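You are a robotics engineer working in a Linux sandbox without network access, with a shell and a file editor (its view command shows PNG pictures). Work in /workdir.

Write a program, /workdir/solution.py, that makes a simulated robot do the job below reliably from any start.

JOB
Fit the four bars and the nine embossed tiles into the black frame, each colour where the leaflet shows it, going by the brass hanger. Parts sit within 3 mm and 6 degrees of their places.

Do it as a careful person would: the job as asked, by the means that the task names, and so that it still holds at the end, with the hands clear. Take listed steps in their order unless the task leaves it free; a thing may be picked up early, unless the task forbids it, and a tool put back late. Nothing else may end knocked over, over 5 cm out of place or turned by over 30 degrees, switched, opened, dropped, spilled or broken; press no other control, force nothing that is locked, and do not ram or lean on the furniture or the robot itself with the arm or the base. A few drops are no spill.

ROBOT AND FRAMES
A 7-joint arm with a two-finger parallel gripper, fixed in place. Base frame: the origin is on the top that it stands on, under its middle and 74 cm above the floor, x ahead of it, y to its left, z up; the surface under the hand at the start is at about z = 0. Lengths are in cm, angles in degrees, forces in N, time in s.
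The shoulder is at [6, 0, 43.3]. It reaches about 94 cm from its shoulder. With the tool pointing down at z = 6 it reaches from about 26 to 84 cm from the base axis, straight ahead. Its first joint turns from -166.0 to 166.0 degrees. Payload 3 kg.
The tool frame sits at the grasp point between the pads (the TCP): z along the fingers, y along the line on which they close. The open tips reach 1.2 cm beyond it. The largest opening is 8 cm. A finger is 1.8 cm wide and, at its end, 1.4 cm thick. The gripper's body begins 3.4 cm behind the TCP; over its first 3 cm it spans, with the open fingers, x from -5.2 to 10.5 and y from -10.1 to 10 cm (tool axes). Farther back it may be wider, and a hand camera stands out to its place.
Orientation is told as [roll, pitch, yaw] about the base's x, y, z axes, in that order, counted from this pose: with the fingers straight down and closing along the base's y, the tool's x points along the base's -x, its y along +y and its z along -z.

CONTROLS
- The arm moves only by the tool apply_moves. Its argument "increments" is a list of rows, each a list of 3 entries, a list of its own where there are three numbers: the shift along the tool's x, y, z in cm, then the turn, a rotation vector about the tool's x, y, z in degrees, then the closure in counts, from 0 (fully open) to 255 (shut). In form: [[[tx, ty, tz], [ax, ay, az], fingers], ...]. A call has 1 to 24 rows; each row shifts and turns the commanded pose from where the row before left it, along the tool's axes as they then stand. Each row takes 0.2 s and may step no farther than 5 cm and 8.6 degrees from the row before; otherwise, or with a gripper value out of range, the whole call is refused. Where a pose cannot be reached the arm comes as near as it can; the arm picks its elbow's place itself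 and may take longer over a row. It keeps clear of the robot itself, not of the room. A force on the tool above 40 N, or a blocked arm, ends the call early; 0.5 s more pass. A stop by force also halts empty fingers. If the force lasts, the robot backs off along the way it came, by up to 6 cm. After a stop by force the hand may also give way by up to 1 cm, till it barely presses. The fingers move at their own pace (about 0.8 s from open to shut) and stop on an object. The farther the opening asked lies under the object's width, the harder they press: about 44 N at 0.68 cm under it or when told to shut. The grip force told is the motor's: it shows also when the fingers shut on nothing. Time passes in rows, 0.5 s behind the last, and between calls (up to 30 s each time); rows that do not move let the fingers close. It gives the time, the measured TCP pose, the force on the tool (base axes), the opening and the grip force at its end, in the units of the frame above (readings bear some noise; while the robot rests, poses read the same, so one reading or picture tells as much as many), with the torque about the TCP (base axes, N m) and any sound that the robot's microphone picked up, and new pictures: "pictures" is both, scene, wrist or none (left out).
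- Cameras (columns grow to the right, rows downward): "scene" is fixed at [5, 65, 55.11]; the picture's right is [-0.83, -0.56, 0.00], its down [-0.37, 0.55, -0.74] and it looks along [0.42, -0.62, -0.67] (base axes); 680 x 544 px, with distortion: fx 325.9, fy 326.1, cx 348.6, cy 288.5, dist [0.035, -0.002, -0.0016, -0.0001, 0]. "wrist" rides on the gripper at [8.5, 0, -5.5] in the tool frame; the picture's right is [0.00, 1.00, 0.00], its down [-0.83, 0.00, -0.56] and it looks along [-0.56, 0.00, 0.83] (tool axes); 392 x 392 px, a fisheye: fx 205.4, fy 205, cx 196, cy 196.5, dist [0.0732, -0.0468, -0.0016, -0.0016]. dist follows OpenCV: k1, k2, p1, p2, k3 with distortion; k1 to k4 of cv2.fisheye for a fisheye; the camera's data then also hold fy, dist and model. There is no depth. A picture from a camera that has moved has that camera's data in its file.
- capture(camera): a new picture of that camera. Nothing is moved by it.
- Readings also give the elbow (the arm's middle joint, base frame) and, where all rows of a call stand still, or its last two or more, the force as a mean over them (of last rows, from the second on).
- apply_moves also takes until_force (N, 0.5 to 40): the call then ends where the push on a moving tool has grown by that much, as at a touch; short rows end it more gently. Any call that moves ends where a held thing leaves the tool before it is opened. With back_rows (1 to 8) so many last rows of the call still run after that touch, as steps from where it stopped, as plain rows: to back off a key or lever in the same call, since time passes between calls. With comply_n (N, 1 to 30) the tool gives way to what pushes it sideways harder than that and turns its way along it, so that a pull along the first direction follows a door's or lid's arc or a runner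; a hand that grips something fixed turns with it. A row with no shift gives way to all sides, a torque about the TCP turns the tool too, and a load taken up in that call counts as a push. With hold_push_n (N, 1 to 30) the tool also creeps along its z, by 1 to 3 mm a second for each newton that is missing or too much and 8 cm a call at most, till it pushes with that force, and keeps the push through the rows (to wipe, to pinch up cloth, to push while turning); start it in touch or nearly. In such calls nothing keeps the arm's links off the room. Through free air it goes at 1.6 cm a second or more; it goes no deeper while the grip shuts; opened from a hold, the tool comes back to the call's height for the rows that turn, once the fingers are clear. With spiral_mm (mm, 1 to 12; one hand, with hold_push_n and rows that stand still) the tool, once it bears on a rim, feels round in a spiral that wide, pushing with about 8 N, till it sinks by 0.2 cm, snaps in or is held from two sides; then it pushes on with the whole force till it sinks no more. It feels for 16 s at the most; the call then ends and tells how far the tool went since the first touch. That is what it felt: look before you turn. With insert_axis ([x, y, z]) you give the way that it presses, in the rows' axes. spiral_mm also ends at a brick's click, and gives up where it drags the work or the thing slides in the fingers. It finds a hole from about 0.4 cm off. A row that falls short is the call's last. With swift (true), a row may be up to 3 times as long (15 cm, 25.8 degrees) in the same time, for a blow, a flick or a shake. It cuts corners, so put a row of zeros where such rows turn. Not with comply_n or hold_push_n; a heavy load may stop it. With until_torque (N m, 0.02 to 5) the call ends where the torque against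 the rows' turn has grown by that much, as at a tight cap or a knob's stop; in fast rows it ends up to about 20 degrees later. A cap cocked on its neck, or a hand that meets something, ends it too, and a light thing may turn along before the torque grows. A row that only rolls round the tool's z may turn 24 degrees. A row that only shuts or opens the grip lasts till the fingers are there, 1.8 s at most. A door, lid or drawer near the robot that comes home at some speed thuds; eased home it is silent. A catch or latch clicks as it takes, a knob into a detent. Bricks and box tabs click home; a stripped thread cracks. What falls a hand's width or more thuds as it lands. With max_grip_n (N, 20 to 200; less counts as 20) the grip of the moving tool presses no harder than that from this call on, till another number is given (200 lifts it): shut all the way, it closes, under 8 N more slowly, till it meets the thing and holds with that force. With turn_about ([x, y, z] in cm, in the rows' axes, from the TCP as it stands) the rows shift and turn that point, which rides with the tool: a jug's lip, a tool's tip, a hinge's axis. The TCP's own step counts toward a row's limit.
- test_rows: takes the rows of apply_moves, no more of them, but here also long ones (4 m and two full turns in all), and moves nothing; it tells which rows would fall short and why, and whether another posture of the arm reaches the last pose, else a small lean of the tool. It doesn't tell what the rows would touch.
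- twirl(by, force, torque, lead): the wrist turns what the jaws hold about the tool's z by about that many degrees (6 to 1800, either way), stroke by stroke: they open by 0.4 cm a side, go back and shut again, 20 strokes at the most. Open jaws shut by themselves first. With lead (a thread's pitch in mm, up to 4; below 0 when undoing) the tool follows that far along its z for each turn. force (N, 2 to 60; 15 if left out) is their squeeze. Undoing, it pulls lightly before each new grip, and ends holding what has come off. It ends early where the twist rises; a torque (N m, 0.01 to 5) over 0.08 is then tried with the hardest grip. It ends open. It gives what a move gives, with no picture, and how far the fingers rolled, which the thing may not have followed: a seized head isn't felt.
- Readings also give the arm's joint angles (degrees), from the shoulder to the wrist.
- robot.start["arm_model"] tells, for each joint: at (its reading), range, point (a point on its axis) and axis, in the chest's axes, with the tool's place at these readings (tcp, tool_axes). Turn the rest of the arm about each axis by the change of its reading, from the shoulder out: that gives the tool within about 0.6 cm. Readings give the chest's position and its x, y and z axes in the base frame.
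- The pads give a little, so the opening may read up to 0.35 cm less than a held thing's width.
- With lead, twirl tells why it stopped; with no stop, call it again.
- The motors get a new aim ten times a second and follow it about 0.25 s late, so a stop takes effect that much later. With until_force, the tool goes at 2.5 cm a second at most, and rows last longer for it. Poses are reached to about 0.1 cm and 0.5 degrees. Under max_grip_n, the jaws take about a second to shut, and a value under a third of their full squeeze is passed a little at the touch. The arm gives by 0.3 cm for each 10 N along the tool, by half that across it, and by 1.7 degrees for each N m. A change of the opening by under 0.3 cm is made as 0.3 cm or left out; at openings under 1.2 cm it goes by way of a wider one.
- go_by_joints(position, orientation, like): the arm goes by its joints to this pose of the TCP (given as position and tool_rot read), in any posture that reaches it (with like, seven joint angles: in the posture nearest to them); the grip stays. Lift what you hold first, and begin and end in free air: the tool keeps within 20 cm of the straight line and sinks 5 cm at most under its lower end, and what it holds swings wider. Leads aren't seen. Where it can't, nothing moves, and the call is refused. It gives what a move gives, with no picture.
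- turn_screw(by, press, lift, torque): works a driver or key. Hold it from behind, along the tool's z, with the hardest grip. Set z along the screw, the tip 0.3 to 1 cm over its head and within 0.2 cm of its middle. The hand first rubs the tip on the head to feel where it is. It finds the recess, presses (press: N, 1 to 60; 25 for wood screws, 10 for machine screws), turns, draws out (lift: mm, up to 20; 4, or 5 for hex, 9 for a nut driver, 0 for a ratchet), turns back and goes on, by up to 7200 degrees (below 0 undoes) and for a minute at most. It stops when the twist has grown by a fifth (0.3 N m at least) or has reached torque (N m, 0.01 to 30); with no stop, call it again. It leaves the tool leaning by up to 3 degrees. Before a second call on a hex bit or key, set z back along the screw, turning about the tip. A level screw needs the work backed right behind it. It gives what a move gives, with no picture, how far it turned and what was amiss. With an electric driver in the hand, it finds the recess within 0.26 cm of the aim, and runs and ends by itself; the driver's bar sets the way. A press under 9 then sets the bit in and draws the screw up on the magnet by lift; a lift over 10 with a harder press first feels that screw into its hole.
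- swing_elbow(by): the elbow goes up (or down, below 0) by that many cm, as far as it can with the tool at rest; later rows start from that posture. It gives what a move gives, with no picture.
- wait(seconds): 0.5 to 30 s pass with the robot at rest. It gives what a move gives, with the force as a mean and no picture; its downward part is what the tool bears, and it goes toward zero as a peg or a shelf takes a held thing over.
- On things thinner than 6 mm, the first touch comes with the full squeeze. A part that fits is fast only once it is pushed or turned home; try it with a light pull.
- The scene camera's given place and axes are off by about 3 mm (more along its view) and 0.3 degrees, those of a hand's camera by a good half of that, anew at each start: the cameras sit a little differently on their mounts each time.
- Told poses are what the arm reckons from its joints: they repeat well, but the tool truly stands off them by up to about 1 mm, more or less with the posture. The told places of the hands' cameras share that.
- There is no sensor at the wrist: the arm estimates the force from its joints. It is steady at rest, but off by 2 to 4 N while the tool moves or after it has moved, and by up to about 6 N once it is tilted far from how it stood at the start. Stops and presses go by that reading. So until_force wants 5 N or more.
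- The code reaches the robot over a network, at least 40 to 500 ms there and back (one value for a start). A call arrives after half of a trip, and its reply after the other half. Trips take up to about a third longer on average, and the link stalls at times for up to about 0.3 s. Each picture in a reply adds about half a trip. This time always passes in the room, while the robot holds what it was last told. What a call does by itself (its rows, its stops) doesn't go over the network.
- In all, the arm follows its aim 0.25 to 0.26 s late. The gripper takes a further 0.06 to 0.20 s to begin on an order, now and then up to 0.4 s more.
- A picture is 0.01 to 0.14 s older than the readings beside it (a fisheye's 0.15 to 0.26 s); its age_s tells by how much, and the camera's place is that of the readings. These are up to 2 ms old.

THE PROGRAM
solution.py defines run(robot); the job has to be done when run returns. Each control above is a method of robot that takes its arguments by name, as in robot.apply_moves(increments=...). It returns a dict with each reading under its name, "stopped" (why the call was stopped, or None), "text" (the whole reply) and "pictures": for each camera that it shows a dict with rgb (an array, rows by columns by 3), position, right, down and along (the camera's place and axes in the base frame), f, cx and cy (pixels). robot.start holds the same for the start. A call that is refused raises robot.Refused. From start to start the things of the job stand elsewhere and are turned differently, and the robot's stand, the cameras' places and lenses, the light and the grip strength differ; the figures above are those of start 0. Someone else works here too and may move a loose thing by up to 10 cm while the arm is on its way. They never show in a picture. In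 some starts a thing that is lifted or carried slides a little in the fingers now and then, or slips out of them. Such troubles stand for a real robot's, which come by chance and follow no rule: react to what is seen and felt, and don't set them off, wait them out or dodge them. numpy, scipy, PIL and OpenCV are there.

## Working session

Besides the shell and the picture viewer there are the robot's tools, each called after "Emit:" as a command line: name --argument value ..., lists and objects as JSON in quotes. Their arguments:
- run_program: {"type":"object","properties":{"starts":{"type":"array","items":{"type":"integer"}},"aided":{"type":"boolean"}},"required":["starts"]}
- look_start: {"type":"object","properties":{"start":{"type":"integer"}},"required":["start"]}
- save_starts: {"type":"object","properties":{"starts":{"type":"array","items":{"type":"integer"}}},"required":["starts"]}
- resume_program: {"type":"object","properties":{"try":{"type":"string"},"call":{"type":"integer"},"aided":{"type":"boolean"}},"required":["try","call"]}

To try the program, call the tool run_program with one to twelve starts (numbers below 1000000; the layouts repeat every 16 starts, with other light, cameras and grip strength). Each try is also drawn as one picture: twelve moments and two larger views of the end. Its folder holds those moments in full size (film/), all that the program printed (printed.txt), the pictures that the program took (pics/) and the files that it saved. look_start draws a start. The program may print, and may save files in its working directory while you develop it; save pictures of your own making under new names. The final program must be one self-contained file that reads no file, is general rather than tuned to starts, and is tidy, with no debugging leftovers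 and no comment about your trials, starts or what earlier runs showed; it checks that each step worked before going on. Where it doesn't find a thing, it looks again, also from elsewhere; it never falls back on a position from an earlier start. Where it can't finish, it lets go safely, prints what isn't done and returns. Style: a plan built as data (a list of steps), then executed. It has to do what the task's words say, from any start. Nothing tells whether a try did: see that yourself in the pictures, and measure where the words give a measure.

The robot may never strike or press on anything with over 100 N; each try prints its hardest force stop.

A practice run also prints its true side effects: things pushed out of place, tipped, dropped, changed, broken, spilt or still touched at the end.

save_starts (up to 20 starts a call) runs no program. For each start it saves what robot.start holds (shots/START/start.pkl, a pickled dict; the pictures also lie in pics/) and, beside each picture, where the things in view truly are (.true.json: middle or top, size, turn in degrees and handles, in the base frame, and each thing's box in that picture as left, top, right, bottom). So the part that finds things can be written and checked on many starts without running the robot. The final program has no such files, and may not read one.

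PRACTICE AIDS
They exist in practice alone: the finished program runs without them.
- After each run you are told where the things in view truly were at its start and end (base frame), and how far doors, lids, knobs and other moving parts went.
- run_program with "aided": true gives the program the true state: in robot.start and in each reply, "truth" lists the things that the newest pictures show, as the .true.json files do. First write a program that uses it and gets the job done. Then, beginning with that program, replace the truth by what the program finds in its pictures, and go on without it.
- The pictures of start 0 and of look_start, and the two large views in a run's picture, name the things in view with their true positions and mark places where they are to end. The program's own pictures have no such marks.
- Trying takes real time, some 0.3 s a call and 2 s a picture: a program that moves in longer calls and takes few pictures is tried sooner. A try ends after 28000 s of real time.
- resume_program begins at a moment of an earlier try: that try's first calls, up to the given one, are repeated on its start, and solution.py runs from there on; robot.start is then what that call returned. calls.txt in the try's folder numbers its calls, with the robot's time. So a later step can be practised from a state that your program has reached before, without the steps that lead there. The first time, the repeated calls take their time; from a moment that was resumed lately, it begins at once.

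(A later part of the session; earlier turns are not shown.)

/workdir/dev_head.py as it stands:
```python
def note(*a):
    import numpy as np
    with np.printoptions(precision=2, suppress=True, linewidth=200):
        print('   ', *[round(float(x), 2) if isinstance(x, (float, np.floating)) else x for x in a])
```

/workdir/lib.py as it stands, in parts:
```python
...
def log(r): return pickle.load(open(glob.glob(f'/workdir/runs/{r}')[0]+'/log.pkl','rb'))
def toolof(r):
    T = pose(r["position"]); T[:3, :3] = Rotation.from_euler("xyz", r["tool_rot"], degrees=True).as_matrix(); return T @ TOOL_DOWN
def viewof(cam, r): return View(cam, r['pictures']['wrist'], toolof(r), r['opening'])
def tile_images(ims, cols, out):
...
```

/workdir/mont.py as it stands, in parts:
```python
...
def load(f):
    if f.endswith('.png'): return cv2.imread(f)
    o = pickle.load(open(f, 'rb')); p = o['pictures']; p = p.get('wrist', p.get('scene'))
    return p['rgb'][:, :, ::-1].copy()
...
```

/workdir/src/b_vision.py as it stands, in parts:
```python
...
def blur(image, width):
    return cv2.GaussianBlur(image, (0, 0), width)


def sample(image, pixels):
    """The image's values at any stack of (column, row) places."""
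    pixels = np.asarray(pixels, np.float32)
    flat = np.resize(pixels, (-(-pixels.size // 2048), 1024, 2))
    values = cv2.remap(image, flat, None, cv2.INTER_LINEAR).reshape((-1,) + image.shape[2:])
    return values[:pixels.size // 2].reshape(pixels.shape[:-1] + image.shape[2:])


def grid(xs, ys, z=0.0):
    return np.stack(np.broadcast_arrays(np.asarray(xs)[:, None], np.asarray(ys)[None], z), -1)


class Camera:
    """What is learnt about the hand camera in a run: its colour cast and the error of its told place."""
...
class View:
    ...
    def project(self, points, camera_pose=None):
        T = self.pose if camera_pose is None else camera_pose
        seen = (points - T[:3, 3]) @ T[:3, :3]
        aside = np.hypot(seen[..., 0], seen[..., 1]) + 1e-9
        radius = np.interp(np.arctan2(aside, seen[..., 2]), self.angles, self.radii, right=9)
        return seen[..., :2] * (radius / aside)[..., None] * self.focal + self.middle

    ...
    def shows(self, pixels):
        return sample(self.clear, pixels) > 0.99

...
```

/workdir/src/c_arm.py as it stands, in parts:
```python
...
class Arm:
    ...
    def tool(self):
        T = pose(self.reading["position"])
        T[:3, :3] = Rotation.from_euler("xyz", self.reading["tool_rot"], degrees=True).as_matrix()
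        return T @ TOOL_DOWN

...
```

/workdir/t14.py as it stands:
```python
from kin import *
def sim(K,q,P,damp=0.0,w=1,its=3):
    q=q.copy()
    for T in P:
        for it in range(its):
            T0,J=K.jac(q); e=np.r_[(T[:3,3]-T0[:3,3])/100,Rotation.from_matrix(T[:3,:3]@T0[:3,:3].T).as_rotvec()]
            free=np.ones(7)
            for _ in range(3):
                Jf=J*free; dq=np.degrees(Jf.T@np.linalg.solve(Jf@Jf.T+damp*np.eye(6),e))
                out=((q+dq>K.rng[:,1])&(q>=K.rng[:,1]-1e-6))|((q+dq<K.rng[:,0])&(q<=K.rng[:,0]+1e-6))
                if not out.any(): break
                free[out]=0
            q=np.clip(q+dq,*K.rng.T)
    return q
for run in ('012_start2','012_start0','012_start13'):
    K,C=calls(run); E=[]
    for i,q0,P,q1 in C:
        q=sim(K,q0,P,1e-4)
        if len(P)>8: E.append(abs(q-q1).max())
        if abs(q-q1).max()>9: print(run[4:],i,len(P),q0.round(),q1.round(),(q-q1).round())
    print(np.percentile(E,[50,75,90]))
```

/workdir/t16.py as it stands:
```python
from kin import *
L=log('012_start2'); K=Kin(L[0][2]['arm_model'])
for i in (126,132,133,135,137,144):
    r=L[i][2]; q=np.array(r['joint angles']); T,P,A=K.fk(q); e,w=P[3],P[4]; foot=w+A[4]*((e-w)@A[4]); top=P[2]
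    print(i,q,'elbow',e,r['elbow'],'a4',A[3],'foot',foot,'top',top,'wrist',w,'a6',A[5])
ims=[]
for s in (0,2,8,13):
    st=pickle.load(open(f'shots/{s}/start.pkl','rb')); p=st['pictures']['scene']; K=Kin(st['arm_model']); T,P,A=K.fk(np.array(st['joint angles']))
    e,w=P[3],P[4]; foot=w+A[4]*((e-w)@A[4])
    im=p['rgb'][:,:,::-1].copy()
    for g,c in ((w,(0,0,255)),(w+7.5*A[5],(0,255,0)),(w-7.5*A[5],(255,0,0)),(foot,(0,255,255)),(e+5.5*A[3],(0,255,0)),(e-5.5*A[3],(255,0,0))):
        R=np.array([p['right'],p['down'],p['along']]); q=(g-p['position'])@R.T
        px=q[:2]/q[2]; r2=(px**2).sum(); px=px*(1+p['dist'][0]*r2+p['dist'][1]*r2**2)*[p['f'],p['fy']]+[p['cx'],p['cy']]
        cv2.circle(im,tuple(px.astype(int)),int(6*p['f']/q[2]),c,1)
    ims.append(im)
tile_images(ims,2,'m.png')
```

View /workdir/m.png

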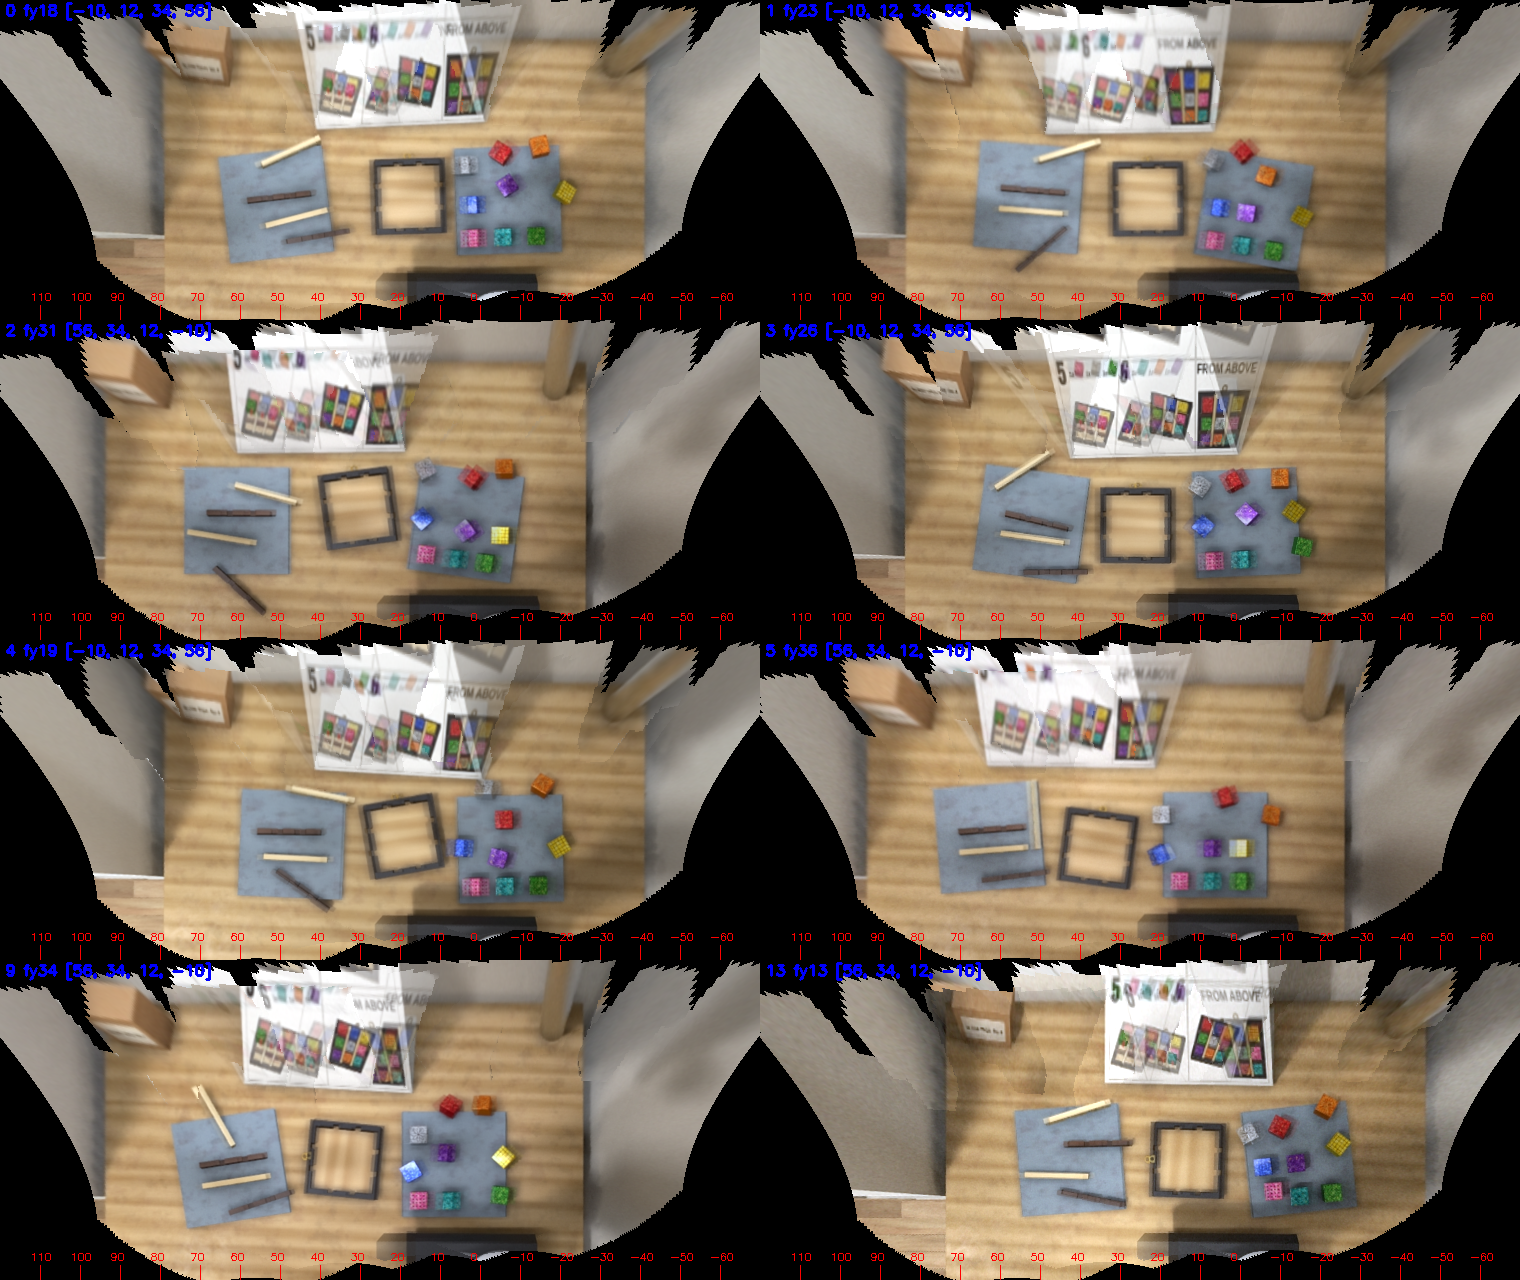

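```bash
cd /workdir && export OMP_NUM_THREADS=1 && sed -i 's/        cv2.circle(im/        if q[2]>5: cv2.circle(im/' t16.py && python3 t16.py >/dev/null
```

```text
(no output)
```

View /workdir/m.png

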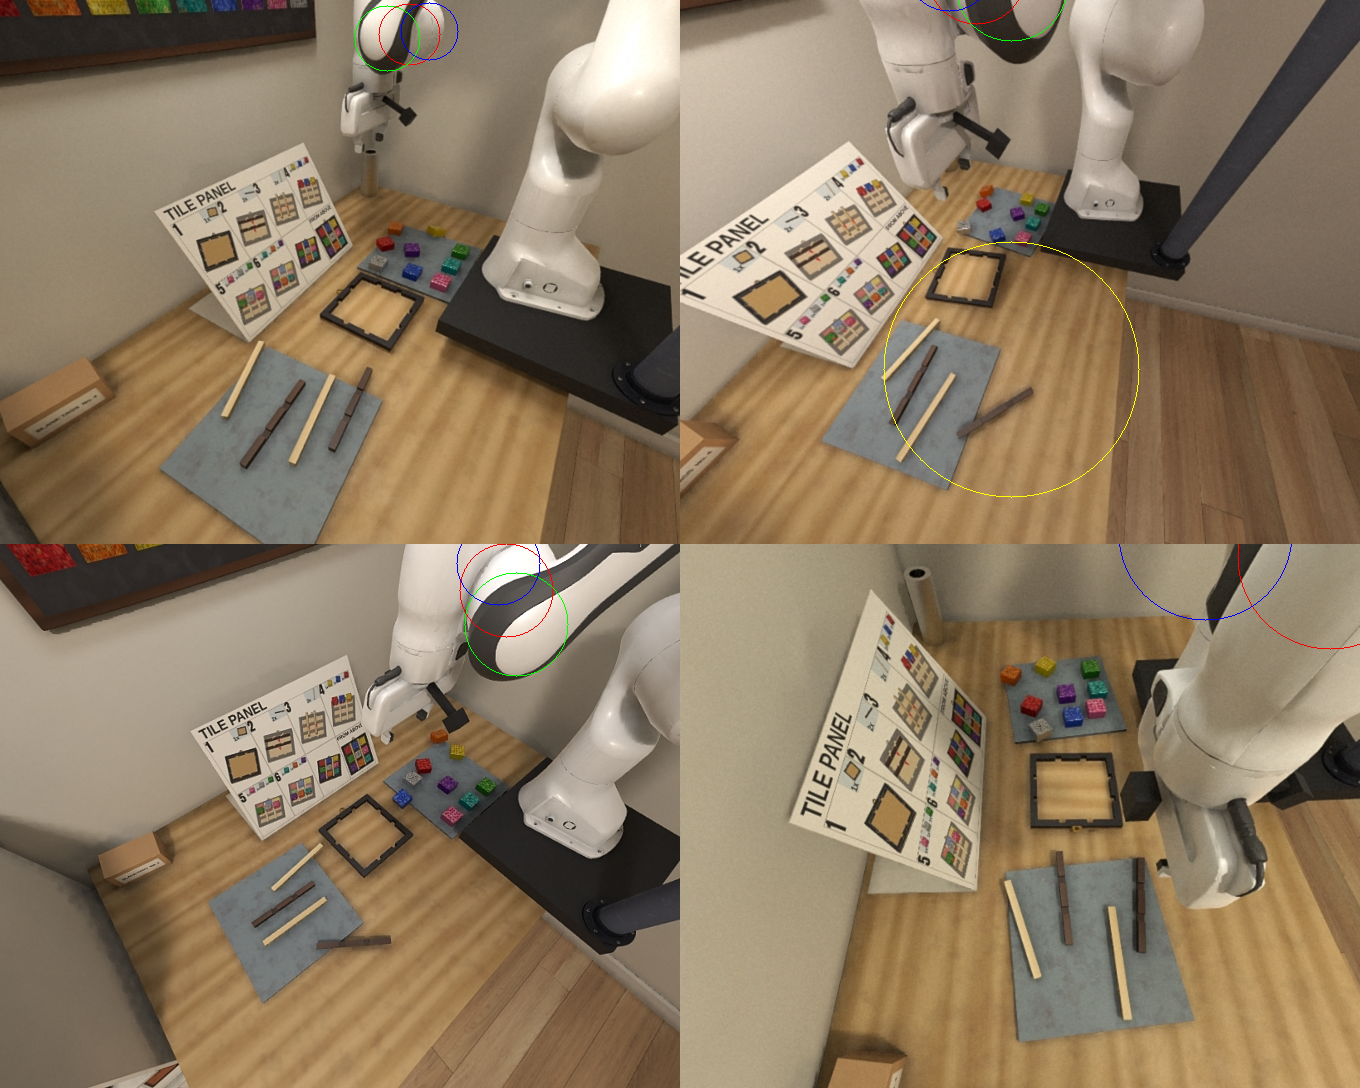

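```bash
cd /workdir && export OMP_NUM_THREADS=1 && python3 t14.py; python3 - <<'E'
from lib import *
for s in range(16):
    st=pickle.load(open(f'shots/{s}/start.pkl','rb')); print(s,np.array(st['pictures']['scene']['position']),st['position'],st['tool_rot'],st['joint angles'])
for run in ('012_start0','012_start13'):
    print(run); print(''.join(l[5:9]+l.split('] ')[0][4:22]+' ' if 'tile [' in l and l.rstrip()[-1]!=']' and 'seat' not in l else l[l.rindex('['):] if ' seen ' in l else '' for l in open(f'runs/{run}/notes.txt')))
E
```

```text
start2 202 19 [ 42.  31.   1. 141.  -9.   9. -44.] [ -26.   25.   -3.  166. -119.    3.  -82.] [ 4.  1. -2. -2. -7. -2. 10.]
start2 210 16 [ -35.   33.    5.  162. -129.    8.  -73.] [  10.   44.   33.  133.  -47.   24. -105.] [ 8. -4. -7.  1. 12. -4. -8.]
start2 231 7 [   1.   33.   17.  157. -135.   13.  -20.] [ 22.  34.   7. 144. -73.   4. -86.] [10. -1. -8.  2. 11. -5. -8.]
start2 296 10 [ 35.  27.   6. 148. -38.   6. -18.] [ -22.   26.   11.  159. -133.    7.   -6.] [ 65.  12. -52.  14.  87. -40. -71.]
[0.91 1.51 3.75]
start0 363 3 [ 41.  16.  -4. 169. -14.  -5. -75.] [ 27.  -4.  10. 168.   3.  16. -93.] [-13.  -0.  14.  -0.   3.  -0.  -2.]
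[1.38 2.48 3.06]
start13 338 14 [ -73.   34.   36.  158. -109.   20.  -22.] [-63. -16.  40. 163.   3.  38. -47.] [-14.  -5.  17.  -0.  12.   1.  -9.]
start13 371 17 [ -8.  35. -24. 164. -41. -21.  11.] [  4.  39.  21. 174.  25. -33. -90.] [ 36.  -0. -41.   0. -47.  -0.  44.]
start13 414 8 [120.  83. -96. 160.  72.  92. -59.] [140.  52. -92. 147.  60.  72. -19.] [-2. 32. -2. -2. 17. 27. -9.]
start13 437 6 [ 22.  35. -21. 150. -75. -13.  -9.] [  3.  39.  21. 174.  25. -33. -90.] [ 35.  -1. -40.   0. -47.  -0.  44.]
start13 444 2 [  -2.   44.   26.  168.   36.  -29. -103.] [  7.  44.  16. 170.  21. -33. -88.] [ 15.  -2. -15.   1. -19.  -0.  19.]
start13 448 2 [  8.  44.  15. 170.  20. -32. -86.] [  8.  44.  15. 170.  20. -32. -86.] [ 17.  -1. -18.   1. -22.  -1.  22.]
start13 458 2 [  1.  42.  22. 169.  31. -28. -98.] [  6.  44.  16. 170.  21. -33. -88.] [ 18.  -2. -19.   1. -23.  -0.  24.]
start13 462 2 [  8.  44.  15. 170.  19. -33. -87.] [  8.  44.  15. 170.  19. -33. -87.] [ 17.  -1. -18.   1. -21.  -0.  22.]
start13 472 2 [  5.  41.  18. 169.  25. -26. -92.] [  7.  44.  16. 170.  22. -33. -88.] [ 17.  -2. -18.   1. -22.  -0.  22.]
start13 473 3 [  7.  44.  16. 170.  22. -33. -88.] [ 19.  43.   3. 171.   5. -32. -72.] [-11.   1.  12.  -1.  15.  -1. -15.]
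start13 569 10 [ -10.   -3.   -6.  173.   -0.   10. -198.] [  91.  -27. -147.  168. -127.   18. -115.] [-116.   65.  147.    6.  126.  -50.  -94.]
[1.42 2.93 6.87]
0 [ 5.   65.   55.11] [48.02, -7.03, 28.05] [0.0, 0.0, 0.0] [21.9, -6.7, -32.2, 150.8, -6.2, 35.0, -5.1]
1 [40.   65.   71.11] [54.61, 9.4, 25.04] [-0.1, 0.0, 0.0] [10.2, 8.4, 0.7, 138.4, -0.3, 33.2, 11.2]
2 [ 5.   65.   55.11] [29.52, 29.55, 30.2] [0.1, 0.0, -0.1] [48.9, -17.0, 2.8, 158.7, 1.4, 38.3, 50.5]
3 [ 5.   65.   71.11] [48.9, 12.52, 32.25] [0.0, 0.0, 0.0] [13.6, -7.8, 2.7, 145.3, 0.5, 42.5, 15.9]
4 [22.  65.  71.1] [46.7, -13.1, 29.83] [0.0, -0.1, 0.0] [25.8, -10.9, -44.8, 149.7, -12.2, 38.7, -8.9]
5 [22.   50.   71.11] [14.28, 52.76, 26.15] [0.0, 0.0, -0.1] [80.5, 12.3, 0.5, 130.4, -0.2, 37.3, 81.3]
6 [ 5.   50.   55.06] [49.35, 26.32, 29.01] [0.0, 0.1, 0.1] [29.2, 5.2, 2.0, 135.1, -0.2, 39.8, 31.3]
7 [ 5.   65.   71.11] [55.65, -6.29, 25.46] [0.0, -0.1, -0.1] [-18.3, 8.7, 10.8, 137.4, -2.9, 34.1, -5.0]
8 [ 5.   65.   71.11] [32.8, 26.89, 31.69] [0.0, 0.0, 0.1] [42.3, -18.7, 3.0, 157.5, 1.4, 41.2, 44.0]
9 [ 5.   65.   55.11] [28.91, 38.56, 31.79] [0.1, -0.1, 0.1] [56.6, -7.1, 2.7, 145.4, 0.5, 41.6, 58.8]
10 [40.   65.   71.11] [47.62, -1.85, 34.0] [0.0, 0.0, 0.0] [-1.7, -14.9, -0.9, 149.8, -0.3, 45.1, -2.4]
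11 [40.   65.   71.11] [47.48, -14.2, 32.08] [0.0, 0.0, 0.0] [21.6, -11.8, -41.0, 146.7, -11.4, 42.8, -10.5]
12 [ 5.  65.  55.1] [40.75, 21.97, 23.89] [0.0, -0.1, 0.0] [31.1, -1.3, 1.3, 154.4, 0.0, 26.8, 32.3]
13 [40.  50.  55.1] [25.16, 34.39, 23.97] [0.0, 0.0, 0.0] [57.5, -3.9, 3.4, 157.5, 0.5, 26.4, 60.5]
14 [40.   50.   71.11] [46.54, 13.72, 34.4] [0.0, 0.0, 0.0] [16.5, -13.4, 2.2, 147.6, 0.7, 45.8, 18.1]
15 [40.   65.   55.11] [17.89, 40.44, 26.39] [0.0, 0.0, 0.1] [71.1, -3.9, 2.6, 152.1, 0.3, 31.8, 73.3]
012_start0
[ 67.  30.   1. 145.  -9.   5. -23.]
[ 56.  40.   6. 121. -12.  20. -24.]
[ 57.  35.   7. 133. -19.  13. -23.]
[ 40.  43.  12. 114. -20.  25. -46.]
[ 53.  39.  -0. 118. -13.  30. -30.]
         red tile [0.  [ -7.  25.   4. 158.  27.  -4.   3.]
         yellow tile [ [-54.  24.  11. 154.  19.  16. -31.]
         blue tile [0. [-25.  33.  38. 174.  45. -28. -37.]
         green tile [  [  0.  22. -24. 170.   2.   8. -29.]
         pink tile [ - [ -24.   25.    4.  167. -111.    6.  -91.]
         silver tile [ [ -22.   26.   11.  154.  -86.    5. -109.]
         purple tile [ [ -37.   26.    4.  154. -109.    2.  -48.]
         teal tile [ 0 [-47.  23.  21. 165. -50.  28.  23.]
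         orange tile [ [-42.  27.  10. 150. -49.   6. -88.]
         orange tile [ [ 57.  28.  -2. 148.  17.   3. -52.]

012_start13
[ 50.  31.   2. 142.  -6.   7. -34.]
[ 72.  28.  -1. 150.  11.   1. -19.]
[ 42.  38.   6. 125. -12.  17. -49.]
[ 78.  35.  -8. 134.   2.  10. -21.]
         red tile [0.  [-16.  24.  -8. 160. -34.  -5. -53.]
         yellow tile [ [-39.  25.  -1. 158.  -0.  -3.  -2.]
         blue tile [0. [-41.  31.  34. 174.  42. -26. -54.]
         green tile [  [-42.  22.  -2. 161.  56.   9. -17.]
         green tile [  [ 93.  37. -29. 133.  17.  34. -40.]
         pink tile [0. [ -38.   21.   -4.  167. -103.    6. -119.]
         silver tile [ [-60.  30.  34. 156. -96.  16. -50.]
         purple tile [ [ -71.   27.   20.  157. -109.   10.  -41.]
         purple tile [ [ -7.  24. -10. 172. -13. -16.  -2.]
         purple tile [ [-12.  26. -22. 167. -40. -15.   7.]
         purple tile [ [ 89.  66. -60. 163. 112.  58.  15.]
         purple tile [ [-22.  25.  14. 171.  20. -16.  61.]
         teal tile [ - [ -76.   22.   22.  169.   15.    8. -164.]
         orange tile [ [ -33.   27.    2.  149.   -7.    4. -177.]
         pink tile [ - [  -2.   21.  -27.  175.  -41.   -7. -171.]
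         pink tile [0. [  91.  -27. -147.  168. -127.   18. -115.]
```

```bash
cd /workdir && export OMP_NUM_THREADS=1 && cat > t15.py <<'E'
from lib import *
for s in (0,1,2,3,4,5,9,13):
    L=log(f'006_start{s}'); cam=Camera(); pics=[i for i,(n,kw,r) in enumerate(L) if i and isinstance(r,dict) and r.get('pictures')]
    vs=sorted([viewof(cam,L[i][2]) for i in pics[:4]],key=lambda v:v.tool[1,3]); 
    for v in vs:
        ys=np.arange(-70,120,.5); g=grid(np.arange(26,42),ys); px=v.project(g); c=np.log(sample(blur(v.raw,1),px)+.02); w=np.median(c[...,0]-c[...,2],0); ok=v.shows(px).mean(0)>.7
        lvl=np.percentile(w[ok],90)
        wood=ok&(w>lvl-.17); lo,hi=ys[wood][[0,-1]]
        a=w[ok&(ys<lo-2)]; b=w[ok&(ys>hi+2)]
        print(s,round(v.tool[1,3]),'seen',ys[ok][[0,-1]],'lvl %.2f'%lvl,lo,hi,'beyond',np.array([a.max()-lvl if len(a) else np.nan,b.max()-lvl if len(b) else np.nan]),'inside',np.array([w[(ys>lo+1)&(ys<lo+6)].min()-lvl,w[(ys<hi-1)&(ys>hi-6)].min()-lvl]))
E
python3 t15.py
```

```text
0 -10 seen [-51.5  31. ] lvl 0.71 -40.5 31.0 beyond [-0.42   nan] inside [-0.03 -0.42]
0 12 seen [-30.   53.5] lvl 0.67 -30.0 38.0 beyond [  nan -0.65] inside [ 0.01 -0.05]
0 34 seen [-8.5 76. ] lvl 0.69 6.5 76.0 beyond [-0.69   nan] inside [-0.48  0.  ]
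0 56 seen [ 12. 100.] lvl 0.71 12.0 78.5 beyond [  nan -0.36] inside [-0.09 -0.01]
1 -10 seen [-51.5  31. ] lvl 0.76 -36.0 31.0 beyond [-0.42   nan] inside [-0.02 -0.13]
1 12 seen [-29.5  53.5] lvl 0.71 -29.5 39.0 beyond [  nan -0.61] inside [-0.01 -0.12]
1 34 seen [-8.5 76. ] lvl 0.70 9.0 76.0 beyond [-0.55   nan] inside [-0.5 -0. ]
1 56 seen [12.  99.5] lvl 0.74 13.5 83.0 beyond [  nan -0.38] inside [-0.07 -0.01]
2 -10 seen [-51.5  31. ] lvl 0.63 -26.5 31.0 beyond [-0.34   nan] inside [ 0.02 -0.12]
2 12 seen [-30.  53.] lvl 0.64 -26.0 47.5 beyond [-0.44 -0.69] inside [-0.01 -0.11]
2 34 seen [-8.5 76. ] lvl 0.59 16.5 76.0 beyond [-0.64   nan] inside [-0.32 -0.63]
2 56 seen [12.  99.5] lvl 0.64 16.5 93.5 beyond [-0.7  -0.39] inside [-0.31 -0.  ]
3 -10 seen [-51.5  31. ] lvl 0.67 -36.0 31.0 beyond [-0.42   nan] inside [-0.02 -0.12]
3 12 seen [-30.   53.5] lvl 0.63 -30.0 38.5 beyond [  nan -0.68] inside [-0.01 -0.53]
3 34 seen [-8.5 76. ] lvl 0.62 12.0 76.0 beyond [-0.69   nan] inside [-0.55  0.01]
3 56 seen [12.  99.5] lvl 0.65 12.0 83.5 beyond [  nan -0.34] inside [-0.4 -0. ]
4 -10 seen [-51.5  31. ] lvl 0.78 -40.5 29.5 beyond [-0.41   nan] inside [-0.01 -0.12]
4 12 seen [-30.   53.5] lvl 0.74 -30.0 34.0 beyond [  nan -0.65] inside [-0.   -0.37]
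4 34 seen [-8.5 76. ] lvl 0.75 6.0 76.0 beyond [-0.66   nan] inside [-0.26 -0.  ]
4 56 seen [11.5 99.5] lvl 0.75 11.5 78.5 beyond [ nan -0.3] inside [-0.06  0.  ]
5 -10 seen [-51.5  31. ] lvl 0.75 -26.0 31.0 beyond [-0.37   nan] inside [ 0.02 -0.27]
5 12 seen [-30.  53.] lvl 0.75 -25.5 49.0 beyond [-0.45 -0.23] inside [-0.01 -0.26]
5 34 seen [-8.5 76. ] lvl 0.70 -8.5 49.5 beyond [ nan -0.2] inside [-0.64 -0.25]
5 56 seen [12.  99.5] lvl 0.74 19.5 93.0 beyond [-0.68 -0.37] inside [-0.2 -0. ]
9 -10 seen [-51.5  31. ] lvl 0.63 -26.0 31.0 beyond [-0.36   nan] inside [ 0.02 -0.4 ]
9 12 seen [-30.   53.5] lvl 0.63 -25.0 49.0 beyond [-0.43 -0.68] inside [-0.01 -0.34]
9 34 seen [-8.5 76. ] lvl 0.59 -8.5 49.5 beyond [  nan -0.45] inside [-0.66 -0.02]
9 56 seen [12.  99.5] lvl 0.63 20.0 93.5 beyond [-0.7  -0.39] inside [-0.41 -0.  ]
13 -10 seen [-51.5  31. ] lvl 0.78 -46.0 29.5 beyond [-0.43   nan] inside [-0.02 -0.19]
13 12 seen [-29.5  53.5] lvl 0.72 -29.5 29.5 beyond [  nan -0.63] inside [-0.65 -0.02]
13 34 seen [-8.5 76. ] lvl 0.74 -1.0 73.5 beyond [-0.68 -0.38] inside [-0.47 -0.  ]
13 56 seen [12.  99.5] lvl 0.76 12.0 73.5 beyond [  nan -0.28] inside [-0.09 -0.  ]
```

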